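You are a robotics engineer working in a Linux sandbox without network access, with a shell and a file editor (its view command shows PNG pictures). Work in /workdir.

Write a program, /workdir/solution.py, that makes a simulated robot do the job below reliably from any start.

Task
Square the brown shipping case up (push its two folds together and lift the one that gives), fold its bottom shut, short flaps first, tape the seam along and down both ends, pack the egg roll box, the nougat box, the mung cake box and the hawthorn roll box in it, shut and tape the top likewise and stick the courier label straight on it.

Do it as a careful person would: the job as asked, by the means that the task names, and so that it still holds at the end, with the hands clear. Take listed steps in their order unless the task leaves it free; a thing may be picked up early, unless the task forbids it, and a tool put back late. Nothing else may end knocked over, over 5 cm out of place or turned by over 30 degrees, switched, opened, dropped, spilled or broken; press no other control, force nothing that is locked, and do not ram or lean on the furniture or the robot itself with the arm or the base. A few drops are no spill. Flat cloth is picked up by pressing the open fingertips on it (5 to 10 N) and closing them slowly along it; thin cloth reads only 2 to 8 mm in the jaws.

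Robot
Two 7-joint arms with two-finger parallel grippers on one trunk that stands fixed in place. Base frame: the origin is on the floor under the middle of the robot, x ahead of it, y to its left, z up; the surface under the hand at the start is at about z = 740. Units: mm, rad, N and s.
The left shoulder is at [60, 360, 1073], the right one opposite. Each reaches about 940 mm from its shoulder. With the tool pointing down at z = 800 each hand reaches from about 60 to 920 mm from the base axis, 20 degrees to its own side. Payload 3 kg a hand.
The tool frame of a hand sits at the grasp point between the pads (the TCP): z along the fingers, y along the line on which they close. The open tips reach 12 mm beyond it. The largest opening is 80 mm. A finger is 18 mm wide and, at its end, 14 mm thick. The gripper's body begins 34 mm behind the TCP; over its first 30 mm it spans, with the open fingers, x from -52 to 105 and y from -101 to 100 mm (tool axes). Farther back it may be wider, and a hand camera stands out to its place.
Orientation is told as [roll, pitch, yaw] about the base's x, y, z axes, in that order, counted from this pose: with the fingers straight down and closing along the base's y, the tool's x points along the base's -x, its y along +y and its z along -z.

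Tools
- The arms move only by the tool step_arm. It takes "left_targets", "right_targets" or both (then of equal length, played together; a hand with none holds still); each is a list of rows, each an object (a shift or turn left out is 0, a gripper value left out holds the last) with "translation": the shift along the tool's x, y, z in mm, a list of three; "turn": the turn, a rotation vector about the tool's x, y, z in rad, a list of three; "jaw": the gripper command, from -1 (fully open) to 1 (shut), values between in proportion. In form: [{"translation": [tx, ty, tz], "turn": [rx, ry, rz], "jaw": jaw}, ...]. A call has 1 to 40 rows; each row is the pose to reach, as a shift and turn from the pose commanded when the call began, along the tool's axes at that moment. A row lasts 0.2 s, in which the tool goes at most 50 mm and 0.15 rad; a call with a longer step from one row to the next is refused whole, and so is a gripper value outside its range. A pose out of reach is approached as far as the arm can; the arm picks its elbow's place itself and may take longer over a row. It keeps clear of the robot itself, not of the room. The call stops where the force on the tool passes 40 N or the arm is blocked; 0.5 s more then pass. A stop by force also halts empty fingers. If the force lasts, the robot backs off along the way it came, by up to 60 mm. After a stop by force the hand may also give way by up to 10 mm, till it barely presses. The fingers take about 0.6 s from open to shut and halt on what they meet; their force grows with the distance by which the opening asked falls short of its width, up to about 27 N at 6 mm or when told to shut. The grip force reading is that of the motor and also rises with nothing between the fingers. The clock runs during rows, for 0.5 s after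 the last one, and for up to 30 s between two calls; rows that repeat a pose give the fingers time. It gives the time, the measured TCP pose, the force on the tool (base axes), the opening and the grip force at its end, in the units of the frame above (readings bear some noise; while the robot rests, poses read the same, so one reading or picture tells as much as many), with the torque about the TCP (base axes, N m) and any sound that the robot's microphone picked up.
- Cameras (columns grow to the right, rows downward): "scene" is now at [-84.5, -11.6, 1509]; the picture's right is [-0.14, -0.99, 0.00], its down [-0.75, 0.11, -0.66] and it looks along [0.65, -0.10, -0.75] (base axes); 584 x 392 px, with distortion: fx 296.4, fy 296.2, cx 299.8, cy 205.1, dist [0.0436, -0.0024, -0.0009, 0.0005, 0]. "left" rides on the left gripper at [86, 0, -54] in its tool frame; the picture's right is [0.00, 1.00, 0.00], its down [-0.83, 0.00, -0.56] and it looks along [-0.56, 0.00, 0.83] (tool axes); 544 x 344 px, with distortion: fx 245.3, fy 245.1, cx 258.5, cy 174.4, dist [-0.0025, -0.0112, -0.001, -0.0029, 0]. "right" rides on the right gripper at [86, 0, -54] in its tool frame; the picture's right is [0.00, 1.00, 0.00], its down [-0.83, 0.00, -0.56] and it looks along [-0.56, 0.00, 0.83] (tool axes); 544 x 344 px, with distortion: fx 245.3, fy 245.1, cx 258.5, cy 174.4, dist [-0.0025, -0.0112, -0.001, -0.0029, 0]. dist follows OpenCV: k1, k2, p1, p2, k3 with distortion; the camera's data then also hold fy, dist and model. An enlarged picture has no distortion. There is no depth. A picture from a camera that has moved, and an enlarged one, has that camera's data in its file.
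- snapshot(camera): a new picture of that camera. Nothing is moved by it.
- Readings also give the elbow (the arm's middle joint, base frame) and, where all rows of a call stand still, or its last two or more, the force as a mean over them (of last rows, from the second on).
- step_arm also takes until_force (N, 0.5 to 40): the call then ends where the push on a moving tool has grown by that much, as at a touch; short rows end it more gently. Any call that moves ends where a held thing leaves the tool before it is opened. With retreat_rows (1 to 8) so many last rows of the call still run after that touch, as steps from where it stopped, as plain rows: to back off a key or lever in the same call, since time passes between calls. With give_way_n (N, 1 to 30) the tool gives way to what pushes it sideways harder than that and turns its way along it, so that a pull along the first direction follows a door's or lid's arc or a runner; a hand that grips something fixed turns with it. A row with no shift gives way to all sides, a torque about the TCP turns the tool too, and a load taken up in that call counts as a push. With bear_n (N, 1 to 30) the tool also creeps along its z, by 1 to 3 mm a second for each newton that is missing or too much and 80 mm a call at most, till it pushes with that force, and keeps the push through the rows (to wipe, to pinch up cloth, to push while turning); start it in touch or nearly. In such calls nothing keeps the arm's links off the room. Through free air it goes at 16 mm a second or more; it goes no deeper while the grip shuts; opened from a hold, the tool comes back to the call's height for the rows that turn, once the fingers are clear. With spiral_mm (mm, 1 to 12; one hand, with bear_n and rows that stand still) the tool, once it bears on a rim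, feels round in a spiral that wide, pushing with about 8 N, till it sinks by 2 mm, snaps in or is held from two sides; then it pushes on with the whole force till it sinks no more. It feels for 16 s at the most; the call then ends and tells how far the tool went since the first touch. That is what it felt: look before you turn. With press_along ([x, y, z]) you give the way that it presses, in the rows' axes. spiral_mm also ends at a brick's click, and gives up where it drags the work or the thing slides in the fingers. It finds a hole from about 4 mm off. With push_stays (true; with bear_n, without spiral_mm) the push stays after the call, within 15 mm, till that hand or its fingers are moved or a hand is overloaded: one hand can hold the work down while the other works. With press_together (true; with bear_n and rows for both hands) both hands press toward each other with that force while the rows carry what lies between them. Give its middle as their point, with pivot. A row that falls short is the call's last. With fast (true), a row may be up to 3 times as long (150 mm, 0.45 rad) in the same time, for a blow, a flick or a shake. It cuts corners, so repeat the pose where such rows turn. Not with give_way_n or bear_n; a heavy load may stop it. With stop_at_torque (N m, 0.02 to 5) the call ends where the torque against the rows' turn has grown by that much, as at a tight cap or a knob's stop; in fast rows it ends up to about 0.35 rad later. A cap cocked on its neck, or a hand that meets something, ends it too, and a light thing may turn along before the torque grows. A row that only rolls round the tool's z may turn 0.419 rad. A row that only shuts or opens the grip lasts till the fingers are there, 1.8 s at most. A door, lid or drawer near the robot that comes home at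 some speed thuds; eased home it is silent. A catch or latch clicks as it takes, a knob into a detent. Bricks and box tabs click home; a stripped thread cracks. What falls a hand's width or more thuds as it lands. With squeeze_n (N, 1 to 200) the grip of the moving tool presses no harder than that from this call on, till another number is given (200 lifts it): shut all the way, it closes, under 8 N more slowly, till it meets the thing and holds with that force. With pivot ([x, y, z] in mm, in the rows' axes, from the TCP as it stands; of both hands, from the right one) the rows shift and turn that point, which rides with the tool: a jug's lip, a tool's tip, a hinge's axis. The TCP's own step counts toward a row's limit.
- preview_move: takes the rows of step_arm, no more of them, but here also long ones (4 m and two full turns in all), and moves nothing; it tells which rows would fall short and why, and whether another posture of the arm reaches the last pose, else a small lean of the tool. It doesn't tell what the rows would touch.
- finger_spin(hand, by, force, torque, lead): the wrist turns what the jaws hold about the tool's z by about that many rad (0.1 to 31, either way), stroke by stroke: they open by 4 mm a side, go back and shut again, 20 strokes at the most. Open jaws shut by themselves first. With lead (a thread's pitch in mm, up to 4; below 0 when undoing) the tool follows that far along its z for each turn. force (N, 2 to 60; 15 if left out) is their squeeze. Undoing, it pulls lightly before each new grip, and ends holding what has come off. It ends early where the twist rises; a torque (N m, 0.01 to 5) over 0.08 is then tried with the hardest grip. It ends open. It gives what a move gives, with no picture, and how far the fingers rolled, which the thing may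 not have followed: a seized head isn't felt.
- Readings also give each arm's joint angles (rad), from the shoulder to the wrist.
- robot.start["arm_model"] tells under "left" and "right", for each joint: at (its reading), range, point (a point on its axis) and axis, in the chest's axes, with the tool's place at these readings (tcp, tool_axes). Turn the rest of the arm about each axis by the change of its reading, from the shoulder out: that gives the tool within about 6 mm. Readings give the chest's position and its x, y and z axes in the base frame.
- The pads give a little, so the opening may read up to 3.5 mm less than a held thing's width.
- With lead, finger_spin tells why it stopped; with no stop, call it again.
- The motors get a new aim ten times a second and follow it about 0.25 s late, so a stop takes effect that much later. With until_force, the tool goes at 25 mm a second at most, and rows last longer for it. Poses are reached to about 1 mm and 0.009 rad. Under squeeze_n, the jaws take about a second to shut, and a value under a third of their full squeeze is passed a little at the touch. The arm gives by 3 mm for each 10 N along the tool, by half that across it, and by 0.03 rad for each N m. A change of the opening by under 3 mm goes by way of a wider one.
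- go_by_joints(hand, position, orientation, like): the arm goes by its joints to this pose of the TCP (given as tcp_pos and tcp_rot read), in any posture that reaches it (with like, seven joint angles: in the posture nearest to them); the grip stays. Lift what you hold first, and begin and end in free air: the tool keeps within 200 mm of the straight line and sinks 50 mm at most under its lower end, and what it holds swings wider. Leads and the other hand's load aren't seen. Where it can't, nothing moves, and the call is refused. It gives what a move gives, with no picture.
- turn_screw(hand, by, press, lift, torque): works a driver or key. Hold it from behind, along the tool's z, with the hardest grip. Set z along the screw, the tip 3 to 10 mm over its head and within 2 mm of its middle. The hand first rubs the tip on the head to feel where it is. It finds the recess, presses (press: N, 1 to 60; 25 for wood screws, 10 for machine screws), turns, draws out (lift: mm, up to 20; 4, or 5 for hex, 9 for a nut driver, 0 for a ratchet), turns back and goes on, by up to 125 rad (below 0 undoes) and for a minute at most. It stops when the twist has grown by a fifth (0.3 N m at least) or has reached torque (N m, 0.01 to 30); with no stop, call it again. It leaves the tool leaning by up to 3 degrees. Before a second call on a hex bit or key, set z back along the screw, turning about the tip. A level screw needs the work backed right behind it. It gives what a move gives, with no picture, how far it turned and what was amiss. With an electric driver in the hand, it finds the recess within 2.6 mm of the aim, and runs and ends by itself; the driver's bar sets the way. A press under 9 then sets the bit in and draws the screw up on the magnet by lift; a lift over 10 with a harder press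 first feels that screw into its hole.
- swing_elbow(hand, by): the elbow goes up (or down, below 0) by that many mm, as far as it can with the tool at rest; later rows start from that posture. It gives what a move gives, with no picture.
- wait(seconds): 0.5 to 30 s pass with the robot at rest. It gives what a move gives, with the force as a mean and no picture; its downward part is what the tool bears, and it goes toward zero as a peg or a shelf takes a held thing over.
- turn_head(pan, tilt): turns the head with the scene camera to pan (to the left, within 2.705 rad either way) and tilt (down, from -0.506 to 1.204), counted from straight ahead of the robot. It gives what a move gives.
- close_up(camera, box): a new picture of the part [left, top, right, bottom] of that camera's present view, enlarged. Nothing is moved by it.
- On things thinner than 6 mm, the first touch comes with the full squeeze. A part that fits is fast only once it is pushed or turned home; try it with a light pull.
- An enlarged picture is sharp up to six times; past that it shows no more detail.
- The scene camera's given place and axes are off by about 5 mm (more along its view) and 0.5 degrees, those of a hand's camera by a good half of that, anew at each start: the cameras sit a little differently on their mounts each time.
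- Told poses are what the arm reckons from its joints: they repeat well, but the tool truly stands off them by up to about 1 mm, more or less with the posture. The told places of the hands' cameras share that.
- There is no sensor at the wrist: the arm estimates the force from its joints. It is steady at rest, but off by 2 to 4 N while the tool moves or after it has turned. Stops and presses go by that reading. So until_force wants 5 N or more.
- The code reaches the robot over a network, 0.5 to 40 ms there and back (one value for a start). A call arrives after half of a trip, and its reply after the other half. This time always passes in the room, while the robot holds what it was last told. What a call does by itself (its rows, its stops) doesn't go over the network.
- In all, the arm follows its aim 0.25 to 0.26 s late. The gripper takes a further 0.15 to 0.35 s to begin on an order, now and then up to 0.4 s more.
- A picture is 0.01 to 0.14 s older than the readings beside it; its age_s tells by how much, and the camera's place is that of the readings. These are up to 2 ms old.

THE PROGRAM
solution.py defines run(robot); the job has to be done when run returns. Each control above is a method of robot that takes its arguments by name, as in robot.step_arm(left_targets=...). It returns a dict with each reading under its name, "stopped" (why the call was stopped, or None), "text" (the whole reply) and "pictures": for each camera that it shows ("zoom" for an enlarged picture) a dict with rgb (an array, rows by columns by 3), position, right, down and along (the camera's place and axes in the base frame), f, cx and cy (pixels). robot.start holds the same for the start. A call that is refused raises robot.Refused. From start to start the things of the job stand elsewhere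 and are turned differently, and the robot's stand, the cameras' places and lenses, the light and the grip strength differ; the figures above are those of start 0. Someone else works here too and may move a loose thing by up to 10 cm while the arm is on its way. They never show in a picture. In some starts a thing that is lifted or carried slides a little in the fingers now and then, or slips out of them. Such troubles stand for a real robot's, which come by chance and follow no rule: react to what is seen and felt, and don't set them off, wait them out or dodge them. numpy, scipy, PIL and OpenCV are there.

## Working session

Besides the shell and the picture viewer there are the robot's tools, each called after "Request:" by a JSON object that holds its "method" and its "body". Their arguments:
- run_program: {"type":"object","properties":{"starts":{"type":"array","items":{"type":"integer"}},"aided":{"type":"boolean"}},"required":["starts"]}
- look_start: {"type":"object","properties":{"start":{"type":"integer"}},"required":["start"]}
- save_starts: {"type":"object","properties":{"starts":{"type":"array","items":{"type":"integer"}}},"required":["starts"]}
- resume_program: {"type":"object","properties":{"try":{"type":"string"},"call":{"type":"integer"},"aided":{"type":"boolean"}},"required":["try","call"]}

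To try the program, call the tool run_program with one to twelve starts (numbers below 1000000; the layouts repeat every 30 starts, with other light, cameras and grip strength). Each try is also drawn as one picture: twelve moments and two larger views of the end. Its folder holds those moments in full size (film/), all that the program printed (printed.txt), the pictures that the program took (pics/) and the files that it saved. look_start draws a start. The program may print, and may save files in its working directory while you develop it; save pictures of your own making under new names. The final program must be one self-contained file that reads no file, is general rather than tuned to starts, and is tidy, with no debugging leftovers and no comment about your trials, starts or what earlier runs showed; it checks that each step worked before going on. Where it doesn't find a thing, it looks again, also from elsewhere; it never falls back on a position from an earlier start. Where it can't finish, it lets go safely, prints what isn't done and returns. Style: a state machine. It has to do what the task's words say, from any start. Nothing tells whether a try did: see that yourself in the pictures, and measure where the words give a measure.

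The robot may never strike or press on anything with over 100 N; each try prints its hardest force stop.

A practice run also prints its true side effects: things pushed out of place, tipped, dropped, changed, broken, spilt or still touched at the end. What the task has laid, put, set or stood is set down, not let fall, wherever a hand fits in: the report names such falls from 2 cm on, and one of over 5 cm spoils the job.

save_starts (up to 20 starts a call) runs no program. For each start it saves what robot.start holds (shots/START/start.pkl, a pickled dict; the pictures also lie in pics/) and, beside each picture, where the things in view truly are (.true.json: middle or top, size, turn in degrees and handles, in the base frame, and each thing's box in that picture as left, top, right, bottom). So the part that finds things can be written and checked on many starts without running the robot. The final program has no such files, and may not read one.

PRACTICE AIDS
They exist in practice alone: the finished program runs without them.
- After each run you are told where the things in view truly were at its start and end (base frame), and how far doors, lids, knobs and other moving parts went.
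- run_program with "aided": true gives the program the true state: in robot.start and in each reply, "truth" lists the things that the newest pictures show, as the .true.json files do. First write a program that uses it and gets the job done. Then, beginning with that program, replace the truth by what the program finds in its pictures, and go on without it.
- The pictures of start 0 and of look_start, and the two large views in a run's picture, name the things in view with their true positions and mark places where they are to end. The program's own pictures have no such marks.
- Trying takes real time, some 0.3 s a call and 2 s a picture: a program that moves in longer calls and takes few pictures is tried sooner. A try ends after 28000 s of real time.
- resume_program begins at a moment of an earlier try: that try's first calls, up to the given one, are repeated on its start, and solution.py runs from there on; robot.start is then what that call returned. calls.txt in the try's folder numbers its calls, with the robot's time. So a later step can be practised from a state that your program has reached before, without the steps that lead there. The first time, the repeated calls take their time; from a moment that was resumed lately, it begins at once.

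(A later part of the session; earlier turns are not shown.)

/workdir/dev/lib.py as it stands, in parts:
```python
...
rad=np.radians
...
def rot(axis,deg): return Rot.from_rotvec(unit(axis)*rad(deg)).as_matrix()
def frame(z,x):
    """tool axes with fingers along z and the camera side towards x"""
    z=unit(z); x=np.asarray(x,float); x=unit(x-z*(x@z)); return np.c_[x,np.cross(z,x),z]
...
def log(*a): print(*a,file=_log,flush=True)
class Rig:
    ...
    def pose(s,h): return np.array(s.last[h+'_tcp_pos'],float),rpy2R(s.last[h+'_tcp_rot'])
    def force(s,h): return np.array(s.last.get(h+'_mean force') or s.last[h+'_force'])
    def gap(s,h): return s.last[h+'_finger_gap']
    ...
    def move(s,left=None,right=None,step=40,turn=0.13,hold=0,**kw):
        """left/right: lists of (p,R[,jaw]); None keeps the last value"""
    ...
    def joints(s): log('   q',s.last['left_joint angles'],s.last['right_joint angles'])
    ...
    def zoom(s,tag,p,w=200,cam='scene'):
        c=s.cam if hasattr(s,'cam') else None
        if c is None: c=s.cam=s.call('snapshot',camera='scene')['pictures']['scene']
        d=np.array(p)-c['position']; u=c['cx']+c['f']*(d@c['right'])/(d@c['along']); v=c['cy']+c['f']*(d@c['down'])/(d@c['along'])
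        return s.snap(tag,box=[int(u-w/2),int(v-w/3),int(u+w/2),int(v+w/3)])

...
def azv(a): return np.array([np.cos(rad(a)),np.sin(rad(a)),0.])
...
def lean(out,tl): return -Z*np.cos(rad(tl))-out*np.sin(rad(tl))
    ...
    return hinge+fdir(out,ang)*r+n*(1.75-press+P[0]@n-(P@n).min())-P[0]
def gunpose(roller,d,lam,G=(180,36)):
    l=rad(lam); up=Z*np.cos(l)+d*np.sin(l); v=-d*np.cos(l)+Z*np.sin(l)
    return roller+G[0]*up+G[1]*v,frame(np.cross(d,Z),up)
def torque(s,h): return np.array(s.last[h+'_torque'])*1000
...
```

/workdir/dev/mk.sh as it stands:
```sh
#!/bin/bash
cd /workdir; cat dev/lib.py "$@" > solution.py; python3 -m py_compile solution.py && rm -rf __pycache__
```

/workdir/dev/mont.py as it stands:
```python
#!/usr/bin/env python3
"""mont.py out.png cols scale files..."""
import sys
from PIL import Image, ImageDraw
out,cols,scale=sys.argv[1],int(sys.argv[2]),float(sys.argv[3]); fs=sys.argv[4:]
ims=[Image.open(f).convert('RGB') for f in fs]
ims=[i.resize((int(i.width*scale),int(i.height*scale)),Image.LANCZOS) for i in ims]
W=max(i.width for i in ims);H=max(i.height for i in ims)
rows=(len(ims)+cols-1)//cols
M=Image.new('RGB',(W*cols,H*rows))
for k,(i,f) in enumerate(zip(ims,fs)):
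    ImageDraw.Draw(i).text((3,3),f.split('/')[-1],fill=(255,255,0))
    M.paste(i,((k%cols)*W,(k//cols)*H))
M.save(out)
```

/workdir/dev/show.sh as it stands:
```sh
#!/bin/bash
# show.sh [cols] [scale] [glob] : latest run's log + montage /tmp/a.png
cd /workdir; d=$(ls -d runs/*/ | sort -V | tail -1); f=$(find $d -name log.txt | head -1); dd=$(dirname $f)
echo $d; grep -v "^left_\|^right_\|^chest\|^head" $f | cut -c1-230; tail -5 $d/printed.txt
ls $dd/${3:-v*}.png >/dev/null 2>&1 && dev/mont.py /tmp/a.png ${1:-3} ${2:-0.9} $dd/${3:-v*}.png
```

```bash
cd /workdir; dev/show.sh 2 1.0
```

```text
runs/034_start0/
1 near F a,b,z [-2.2 -0.6 -5.6] Tb -209 gap 21.8 L [ 0.   1.  16.3] [ 439.2 -203.5  933.2]
2 wall-122 F a,b,z [-4.7 -1.3 -5.2] Tb -285 gap 21.8 L [ 0.1  1.1 17.2] [ 439.2 -203.6  933.2]
3 wall-119 F a,b,z [-4.6  0.3 -3.9] Tb -62 gap 21.8 L [-0.1  1.2 17.6] [ 439.2 -203.6  933.2]
4 wall-117 F a,b,z [-6.3  0.3 -3. ] Tb 361 gap 21.8 L [ 0.6  1.6 17.4] [ 439.2 -203.6  933.2]
  SOUND 5 heard rip
5 wall-115 F a,b,z [-7.8 -0.3 -4.6] Tb 559 gap 22.0 L [ 0.8  1.3 17.4] [ 439.1 -203.7  933.2]
6 up F a,b,z [-7.3 -1.2 -5.1] Tb 413 gap 22.0 L [ 0.5  0.4 17.6] [ 439.1 -203.8  933.2]
  SOUND 7 heard rip
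7 up F a,b,z [-7.3 -0.9 -3.4] Tb 340 gap 22.0 L [ 0.6  0.3 16.8] [ 439.1 -203.9  933.2]
  SOUND 8 heard rip
8 edge F a,b,z [-6.1 -0.8  1.3] Tb 102 gap 21.8 L [ 1.3  1.2 17.1] [ 439.  -203.8  933.2]
  SOUND 9 heard rip
9 top F a,b,z [-5.4 -0.5  6.3] Tb -40 gap 21.8 L [ 0.3  0.6 17.1] [ 438.5 -203.4  933. ]
  SOUND 10 heard rip
10 top F a,b,z [-5.  -1.7  7.4] Tb -66 gap 21.8 L [-0.8  0.7 17.5] [ 438.3 -203.3  933. ]
#14 free L [ 329.   200.5 1096.3] F[ 0.7 -1.4  1.7] g79.9 R [ 480.8 -123.9 1111.2] F[1.3 5.1 7.8] g21.8
     case [390.0, -122.0, 866.0] -120.0 90 bBf=90 bw=93 fBf=90 lBf=90 ltf=-0 lw=87 rBf=90 rw=87
14 free F a,b,z [-5.1 -1.4  7.8] Tb -202 gap 21.8 L [ 0.7 -1.4  1.7] [ 329.   200.5 1096.3]
#16 l L [541.7  59.4 926.5] F[2.8 1.  1.3] g79.9 R [ 480.9 -124.1 1111.2] F[2.3 4.3 8.3] g21.8
     case [390.0, -122.0, 866.0] -120.0 90 bBf=90 bw=93 fBf=90 lBf=90 ltf=-0 lw=87 rBf=90
```

View /tmp/a.png

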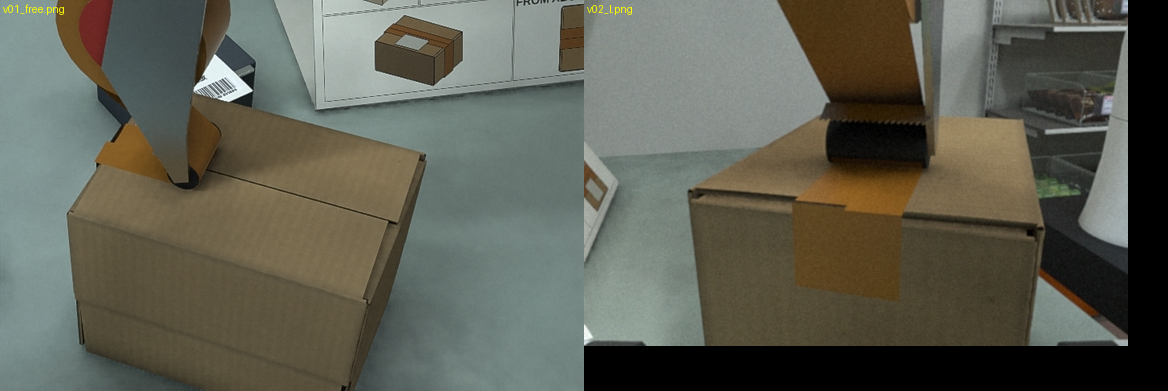

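```bash
cd /workdir; cp dev/e11.py dev/tape_v1.py; sed -i 's/G=(180,36)/G=(179,32.5)/' dev/lib.py
cat > dev/e12.py <<'E'
def run(robot):
    g=Rig(robot); V=[470,-200,880]
    a=azv(-120); b=np.cross(Z,a); H=np.array([458,-163.5,918.])
    G=lambda x,z,lam:gunpose(H+x*a+z*Z,a,lam)
    def hold(z,yaw,x=45,y=0,tl=25):
        o=rot(Z,yaw)@-b; R=frame(lean(o,tl),o); return H+x*a+y*b+z*Z-R@[8,0,12],R,80
    def st(t):
        F=g.force('right'); log(g.n,t,'F a,b,z',np.array([F@a,F@b,F[2]]),'Tb',round(g.torque('right')@b),'gap',g.gap('right'),'L',g.force('left'),g.pose('left')[0])
    g.move(left=[hold(15,26),hold(15,0,30,-58,28),hold(4,0,30,-58,28)],step=15); g.move(left=hold(-3,0,30,-58,28),step=2,hold=3); st('aside')
    g.move(right=[G(30,9.5,20)],step=6,hold=3); st('top'); g.joints()
    g.move(right=[G(105,9,45)],step=6,hold=3); st('top'); g.joints()
    g.move(right=[G(110+11*np.sin(rad(t)),-2+11*np.cos(rad(t)),45+t/7) for t in range(0,91,15)],step=3,hold=3); st('edge')
    g.move(right=[G(120.5,-25,58)],step=4,hold=3); st('down')
    g.move(right=[G(120.5,-48,58)],step=4,hold=3); st('down'); g.joints(); g.zoom('down',V,260)
    for lam in(50,44,38,32,26):
        g.move(right=[G(121+max(0,41-lam)*.45,-48,lam)],step=4,hold=3); st(f'lam{lam}')
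    g.zoom('cut',V,260)
E
dev/mk.sh dev/e12.py
```

```text
(no output)
```

Request:
{"method": "resume_program", "body": {"try": "034_start0", "call": 106, "aided": true}}

```text
start 0: the program ran to its end; ended at 237 s after 15 calls; force stops 0; side effects: order front bottom is still touched; order gun is still touched; picture: runs/035_start0/film.png
truly, at the start (base frame, mm): brown shipping case middle [445.0, -214.0, 742.0], turned -74.0 degrees; egg roll box middle [613.0, 237.0, 767.0], turned -82.0 degrees; brown shipping case inside top [402.0, -226.0, 818.0], turned -74.0 degrees; nougat box middle [530.0, 229.0, 763.0], turned -87.0 degrees; mung cake box middle [624.0, 119.0, 765.0], turned -88.0 degrees; hawthorn roll box middle [541.0, 111.0, 766.0], turned -83.0 degrees; courier label middle [695.0, -169.0, 815.0], turned -65.0 degrees; brown shipping case back wall middle [485.0, -358.0, 751.0], turned to 178.0 degrees (shut 90.0, open 0.0); brown shipping case back top flap middle [571.0, -334.0, 751.0], turned to 0.0 degrees (shut 90.0, open 0.0); brown shipping case back bottom flap middle [399.0, -382.0, 751.0], turned to 0.0 degrees (shut 90.0, open 0.0); green order tray middle [577.0, 174.0, 746.0], turned -175.0 degrees; brown shipping case front top flap middle [530.0, -190.0, 742.0], turned to 0.0 degrees (shut 90.0, open 0.0); brown shipping case left wall middle [435.0, -180.0, 748.0], turned to 2.0 degrees (shut 90.0, open 0.0); brown shipping case front bottom flap middle [359.0, -237.0, 742.0], turned to 0.0 degrees (shut 90.0, open 0.0); brown shipping case left top flap middle [517.0, -157.0, 748.0], turned to 0.0 degrees (shut 90.0, open 0.0); brown shipping case left bottom flap middle [354.0, -202.0, 748.0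], turned to 0.0 degrees (shut 90.0, open 0.0)
truly, at the end (base frame, mm): brown shipping case middle [391.0, -123.0, 866.0], turned -120.0 degrees; egg roll box middle [613.0, 237.0, 767.0], turned -82.0 degrees; brown shipping case inside top [457.0, -161.0, 911.0], turned -120.0 degrees; nougat box middle [530.0, 229.0, 763.0], turned -87.0 degrees; mung cake box middle [624.0, 119.0, 765.0], turned -88.0 degrees; hawthorn roll box middle [541.0, 111.0, 766.0], turned -83.0 degrees; brown shipping case front bottom flap middle [424.0, -142.0, 917.0], turned to 90.3 degrees (shut 90.0, open 0.0); red tape gun middle [388.0, -276.0, 1043.0], turned 72.0 degrees; brown shipping case right bottom flap middle [421.0, -229.0, 913.0], turned to 90.0 degrees (shut 90.0, open 0.0); brown shipping case back bottom flap middle [488.0, -186.0, 916.0], turned to 90.3 degrees (shut 90.0, open 0.0); brown shipping case right wall middle [400.0, -261.0, 866.0], turned to 87.4 degrees (shut 90.0, open 0.0); brown shipping case back wall middle [521.0, -204.0, 866.0], turned to 92.6 degrees (shut 90.0, open 0.0); brown shipping case front top flap middle [392.0, -124.0, 777.0], turned to 3.0 degrees (shut 90.0, open 0.0); brown shipping case right top flap middle [400.0, -260.0, 781.0], turned to 0.8 degrees (shut 90.0, open 0.0); label feeder middle [729.0, -152.0, 777.0], turned -65.0 degrees; green order tray middle [577.0, 174.0, 746.0], turned -175.0 degrees
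truly, parts that move: brown shipping case back wall turns from 90 (shut) to 0 (open) degrees: 178 at the start, 92.6 to 178 on the way, 92.6 at the end; brown shipping case back top flap turns from 90 (shut) to 0 (open) degrees: 0 at the start, 0 to 0 on the way, 0 at the end; brown shipping case back bottom flap turns from 90 (shut) to 0 (open) degrees: 0 at the start, 0 to 90.4 on the way, 90.3 at the end; brown shipping case front top flap turns from 90 (shut) to 0 (open) degrees: 0 at the start, 0 to 3.5 on the way, 3 at the end; brown shipping case left wall turns from 90 (shut) to 0 (open) degrees: 2 at the start, 2 to 87.4 on the way, 87.4 at the end; brown shipping case front bottom flap turns from 90 (shut) to 0 (open) degrees: 0 at the start, 0 to 90.3 on the way, 90.3 at the end; brown shipping case left top flap turns from 90 (shut) to 0 (open) degrees: 0 at the start, -0.5 to 0 on the way, -0.4 at the end; brown shipping case left bottom flap turns from 90 (shut) to 0 (open) degrees: 0 at the start, 0 to 0 on the way, 0 at the end
```

```bash
cd /workdir; dev/show.sh 2 1.0
```

```text
runs/035_start0/
2 aside F a,b,z [-5.5 -1.6  8. ] Tb -142 gap 21.8 L [-0.7  4.2 23.6] [ 395.6 -160.2  933.4]
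  SOUND 3 heard rip, rip
3 top F a,b,z [-4.5 -0.2  9.9] Tb 381 gap 22.0 L [ 0.9  2.  21.6] [ 395.3 -160.1  933.3]
   q [0.771, 0.295, 0.202, 2.185, -0.901, 0.33, 1.241] [-1.154, 0.824, 1.354, 2.026, 0.454, 1.934, 0.716]
  SOUND 4 heard rip, rip, rip, rip
4 top F a,b,z [-2.6 -0.4  2.4] Tb 322 gap 22.4 L [ 1.   1.5 20.8] [ 395.5 -160.3  933.4]
   q [0.771, 0.295, 0.202, 2.183, -0.901, 0.33, 1.241] [-1.585, 0.955, 1.456, 2.225, 0.209, 2.056, 0.281]
5 edge F a,b,z [-0.1 -1.1  4.7] Tb 696 gap 23.2 L [ 0.9  2.4 22.1] [ 395.5 -160.3  933.4]
6 down F a,b,z [-0.   0.2  6.1] Tb 1003 gap 26.3 L [ 0.2  1.9 22.2] [ 395.4 -160.3  933.4]
  SOUND 7 heard rip
7 down F a,b,z [-0.2  0.  11. ] Tb 1692 gap 29.5 L [-0.2  2.6 22.1] [ 395.2 -160.2  933.3]
   q [0.771, 0.295, 0.202, 2.185, -0.901, 0.33, 1.241] [-1.639, 1.148, 1.33, 2.253, -0.04, 2.033, 0.009]
#9 down L [ 395.2 -160.2  933.3] F[-0.2  2.6 22.1] g79.9 R [ 329.1 -383.9  992.9] F[ 0.1  0.1 11. ] g29.5
     case [391.0, -123.0, 866.0] -120.0 90 bBf=90 bw=93 fBf=90 ftf=2 ltf=-0 lw=87 rBf=90 rtf=1 rw=87
10 lam50 F a,b,z [ 6.7  2.8 13.6] Tb 1783 gap 30.0 L [-0.8  3.3 22.1] [ 394.3 -159.7  933.5]
  SOUND 11 heard rip
11 lam44 F a,b,z [ 3.3  3.1 16. ] Tb 2131 gap 30.7 L [-2.9  5.6 22.1] [ 393.9 -159.4  933.4]
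12 lam38 F a,b,z [-0.5  5.  15.3] Tb 2160 gap 32.1 L [-3.1  6.5 23.5] [ 394.  -159.5  933.4]
13 lam32 F a,b,z [ 0.6  4.3 16.4] Tb 2489 gap 33.6 L [-3.2  5.5 22.9] [ 393.9 -159.5  933.4]
14 lam26 F a,b,z [-0.5  1.3 17.6] Tb 2518 gap 35.8 L [-2.   4.2 22.9] [ 394.4 -159.8  933.4]
#15 cut L [ 394.4 -159.8  933.4] F[-2.   4.2 22.9] g79.9 R [ 369.2 -316.8 1048.7] F[ 1.4 -0.2 17.6] g35.8
     case [391.0, -123.0, 866.0] -120.0 90 bBf=90 bw=93 fBf=90 ftf=3 ltf=-0 lw=87 rBf=90 rtf=1 rw=87
```

View /tmp/a.png

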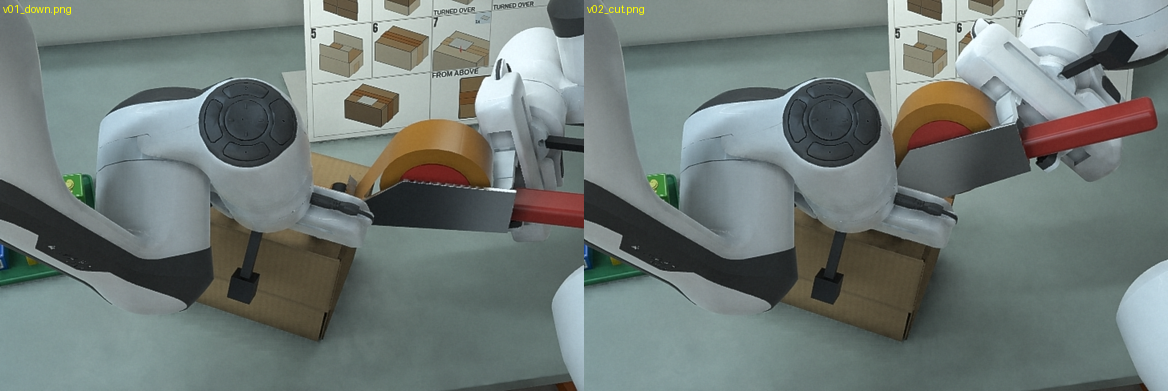

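```bash
cd /workdir
cat > dev/e12.py <<'E'
def run(robot):
    g=Rig(robot); V=[470,-200,880]
    a=azv(-120); b=np.cross(Z,a); H=np.array([457,-163.5,918.])
    G=lambda x,z,lam:gunpose(H+x*a+z*Z,a,lam)
    def hold(z,yaw,x=45,y=0,tl=25):
        o=rot(Z,yaw)@-b; R=frame(lean(o,tl),o); return H+x*a+y*b+z*Z-R@[8,0,12],R,80
    def st(t):
        F=g.force('right'); log(g.n,t,'F a,b,z',np.array([F@a,F@b,F[2]]),'Tb',round(g.torque('right')@b),'gap',g.gap('right'),'L',g.force('left'),g.pose('left')[0])
    g.move(left=[hold(15,26),hold(15,0,10,-56,26),hold(4,0,10,-56,26)],step=15); g.move(left=hold(-1.5,0,10,-56,26),step=2,hold=3); st('aside')
    g.move(right=[G(0,9.5,4),G(106,9.5,4)],step=8,hold=3); st('top'); g.joints()
    g.move(right=[G(114,9.5,4),G(124,8,6),G(128,4,20),G(128,0,58)],step=8,turn=.08,hold=3); st('lean'); g.joints()
    g.move(right=[G(126,-8,58),G(120,-12,58)],step=3,hold=3); st('edge')
    g.move(right=[G(120,-30,58)],step=4,hold=3); st('down')
    g.move(right=[G(120,-48,58)],step=4,hold=3); st('down'); g.joints(); g.zoom('down',V,260)
    for lam in(50,44,38,32,26):
        g.move(right=[G(122+max(0,41-lam)*.45,-48,lam)],step=4,hold=3); st(f'lam{lam}')
    g.zoom('cut',V,260)
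E
dev/mk.sh dev/e12.py
```

```text
(no output)
```

Request:
{"method": "resume_program", "body": {"try": "034_start0", "call": 106, "aided": true}}

```text
start 0: the program ran to its end; ended at 232 s after 15 calls; force stops 0; side effects: order front bottom is still touched; order gun is still touched; picture: runs/036_start0/film.png
truly, at the start (base frame, mm): brown shipping case middle [445.0, -214.0, 742.0], turned -74.0 degrees; egg roll box middle [613.0, 237.0, 767.0], turned -82.0 degrees; brown shipping case inside top [402.0, -226.0, 818.0], turned -74.0 degrees; nougat box middle [530.0, 229.0, 763.0], turned -87.0 degrees; mung cake box middle [624.0, 119.0, 765.0], turned -88.0 degrees; hawthorn roll box middle [541.0, 111.0, 766.0], turned -83.0 degrees; courier label middle [695.0, -169.0, 815.0], turned -65.0 degrees; brown shipping case back wall middle [485.0, -358.0, 751.0], turned to 178.0 degrees (shut 90.0, open 0.0); brown shipping case back top flap middle [571.0, -334.0, 751.0], turned to 0.0 degrees (shut 90.0, open 0.0); brown shipping case back bottom flap middle [399.0, -382.0, 751.0], turned to 0.0 degrees (shut 90.0, open 0.0); green order tray middle [577.0, 174.0, 746.0], turned -175.0 degrees; brown shipping case front top flap middle [530.0, -190.0, 742.0], turned to 0.0 degrees (shut 90.0, open 0.0); brown shipping case left wall middle [435.0, -180.0, 748.0], turned to 2.0 degrees (shut 90.0, open 0.0); brown shipping case front bottom flap middle [359.0, -237.0, 742.0], turned to 0.0 degrees (shut 90.0, open 0.0); brown shipping case left top flap middle [517.0, -157.0, 748.0], turned to 0.0 degrees (shut 90.0, open 0.0); brown shipping case left bottom flap middle [354.0, -202.0, 748.0], turned to 0.0 degrees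 (shut 90.0, open 0.0)
truly, at the end (base frame, mm): brown shipping case middle [390.0, -124.0, 866.0], turned -120.0 degrees; egg roll box middle [613.0, 237.0, 767.0], turned -82.0 degrees; brown shipping case inside top [457.0, -162.0, 911.0], turned -120.0 degrees; nougat box middle [530.0, 229.0, 763.0], turned -87.0 degrees; mung cake box middle [624.0, 119.0, 765.0], turned -88.0 degrees; hawthorn roll box middle [541.0, 111.0, 766.0], turned -83.0 degrees; brown shipping case front bottom flap middle [423.0, -143.0, 917.0], turned to 90.3 degrees (shut 90.0, open 0.0); red tape gun middle [382.0, -293.0, 1018.0], turned 58.0 degrees; brown shipping case right bottom flap middle [420.0, -230.0, 913.0], turned to 90.0 degrees (shut 90.0, open 0.0); brown shipping case back bottom flap middle [487.0, -187.0, 917.0], turned to 90.2 degrees (shut 90.0, open 0.0); brown shipping case right wall middle [399.0, -262.0, 866.0], turned to 87.4 degrees (shut 90.0, open 0.0); brown shipping case back wall middle [520.0, -206.0, 866.0], turned to 92.6 degrees (shut 90.0, open 0.0); brown shipping case front top flap middle [391.0, -125.0, 778.0], turned to 3.0 degrees (shut 90.0, open 0.0); brown shipping case right top flap middle [399.0, -262.0, 781.0], turned to 0.8 degrees (shut 90.0, open 0.0); green order tray middle [577.0, 174.0, 746.0], turned -175.0 degrees
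truly, parts that move: brown shipping case back wall turns from 90 (shut) to 0 (open) degrees: 178 at the start, 92.6 to 178 on the way, 92.6 at the end; brown shipping case back top flap turns from 90 (shut) to 0 (open) degrees: 0 at the start, 0 to 0 on the way, 0 at the end; brown shipping case back bottom flap turns from 90 (shut) to 0 (open) degrees: 0 at the start, 0 to 90.3 on the way, 90.2 at the end; brown shipping case front top flap turns from 90 (shut) to 0 (open) degrees: 0 at the start, 0 to 3.8 on the way, 3 at the end; brown shipping case left wall turns from 90 (shut) to 0 (open) degrees: 2 at the start, 2 to 2 on the way, 2 at the end; brown shipping case front bottom flap turns from 90 (shut) to 0 (open) degrees: 0 at the start, 0 to 90.3 on the way, 90.3 at the end; brown shipping case left top flap turns from 90 (shut) to 0 (open) degrees: 0 at the start, 0 to 0 on the way, 0 at the end; brown shipping case left bottom flap turns from 90 (shut) to 0 (open) degrees: 0 at the start, 0 to 0 on the way, 0 at the end
```

```bash
cd /workdir; dev/show.sh 2 1.0
```

```text
runs/036_start0/
2 aside F a,b,z [-5.3 -2.4  7.6] Tb -135 gap 21.8 L [ 0.7  0.2 21.6] [ 406.3 -143.9  933.4]
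  SOUND 3 heard rip, rip, rip
3 top F a,b,z [-5.  -1.5  7.4] Tb 235 gap 27.3 L [-1.4 -2.6 18.3] [ 403.9 -146.   933.2]
   q [0.717, 0.279, 0.229, 2.21, -0.819, 0.321, 1.133] [-1.211, 0.728, 1.332, 2.065, 0.48, 2.0, 0.92]
  SOUND 4 heard rip, rip
4 lean F a,b,z [-1.  -1.2 -3.8] Tb -432 gap 22.4 L [-1.  -2.2 19.2] [ 404.7 -146.3  933.3]
   q [0.717, 0.281, 0.227, 2.21, -0.819, 0.321, 1.133] [-1.695, 1.08, 1.419, 2.26, 0.051, 2.098, 0.093]
  SOUND 5 heard rip
5 edge F a,b,z [ 3.9 -0.  -3.2] Tb -985 gap 22.4 L [-1.1 -1.9 18.7] [ 405.  -146.1  933.3]
6 down F a,b,z [ 2.2 -0.2 -1.7] Tb -882 gap 22.4 L [-0.2 -1.6 19.9] [ 405.1 -146.1  933.3]
  SOUND 7 heard rip
7 down F a,b,z [ 3.7 -0.5 -3.5] Tb -895 gap 22.4 L [ 0.2 -1.3 20. ] [ 405.2 -146.   933.3]
   q [0.717, 0.281, 0.227, 2.21, -0.819, 0.323, 1.134] [-1.628, 1.126, 1.319, 2.253, -0.037, 2.035, 0.056]
#9 down L [ 405.2 -146.   933.3] F[ 0.2 -1.3 20. ] g79.1 R [ 328.  -384.3  991.1] F[-2.3 -2.9 -3.5] g22.4
     case [390.0, -124.0, 866.0] -120.0 90 bBf=90 bw=93 fBf=90 ftf=3 rBf=90 rtf=1 rw=87
10 lam50 F a,b,z [-1.3 -1.3 -4.3] Tb -468 gap 22.4 L [-0.5 -2.  19.9] [ 405.2 -146.   933.3]
11 lam44 F a,b,z [-0.5 -0.4 -3.6] Tb -563 gap 22.4 L [-0.4 -1.6 19.6] [ 405.2 -146.   933.3]
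  SOUND 12 heard snap
12 lam38 F a,b,z [ 2.5 -0.2 -2.8] Tb -816 gap 22.4 L [ 0.6 -2.  19.3] [ 405.2 -145.9  933.3]
13 lam32 F a,b,z [-0.9 -0.9 -4.7] Tb -637 gap 22.4 L [-0.4 -1.  18.9] [ 405.2 -145.9  933.3]
14 lam26 F a,b,z [ 2.3  0.1 -0.5] Tb -779 gap 22.4 L [-0.1 -0.6 20. ] [ 405.3 -145.7  933.4]
#15 cut L [ 405.3 -145.7  933.4] F[-0.1 -0.6 20. ] g79.2 R [ 366.7 -319.1 1044.6] F[-1.1 -2.1 -0.5] g22.4
     case [390.0, -124.0, 866.0] -120.0 90 bBf=90 bw=93 fBf=90 ftf=3 rBf=90 rtf=1 rw=87
```

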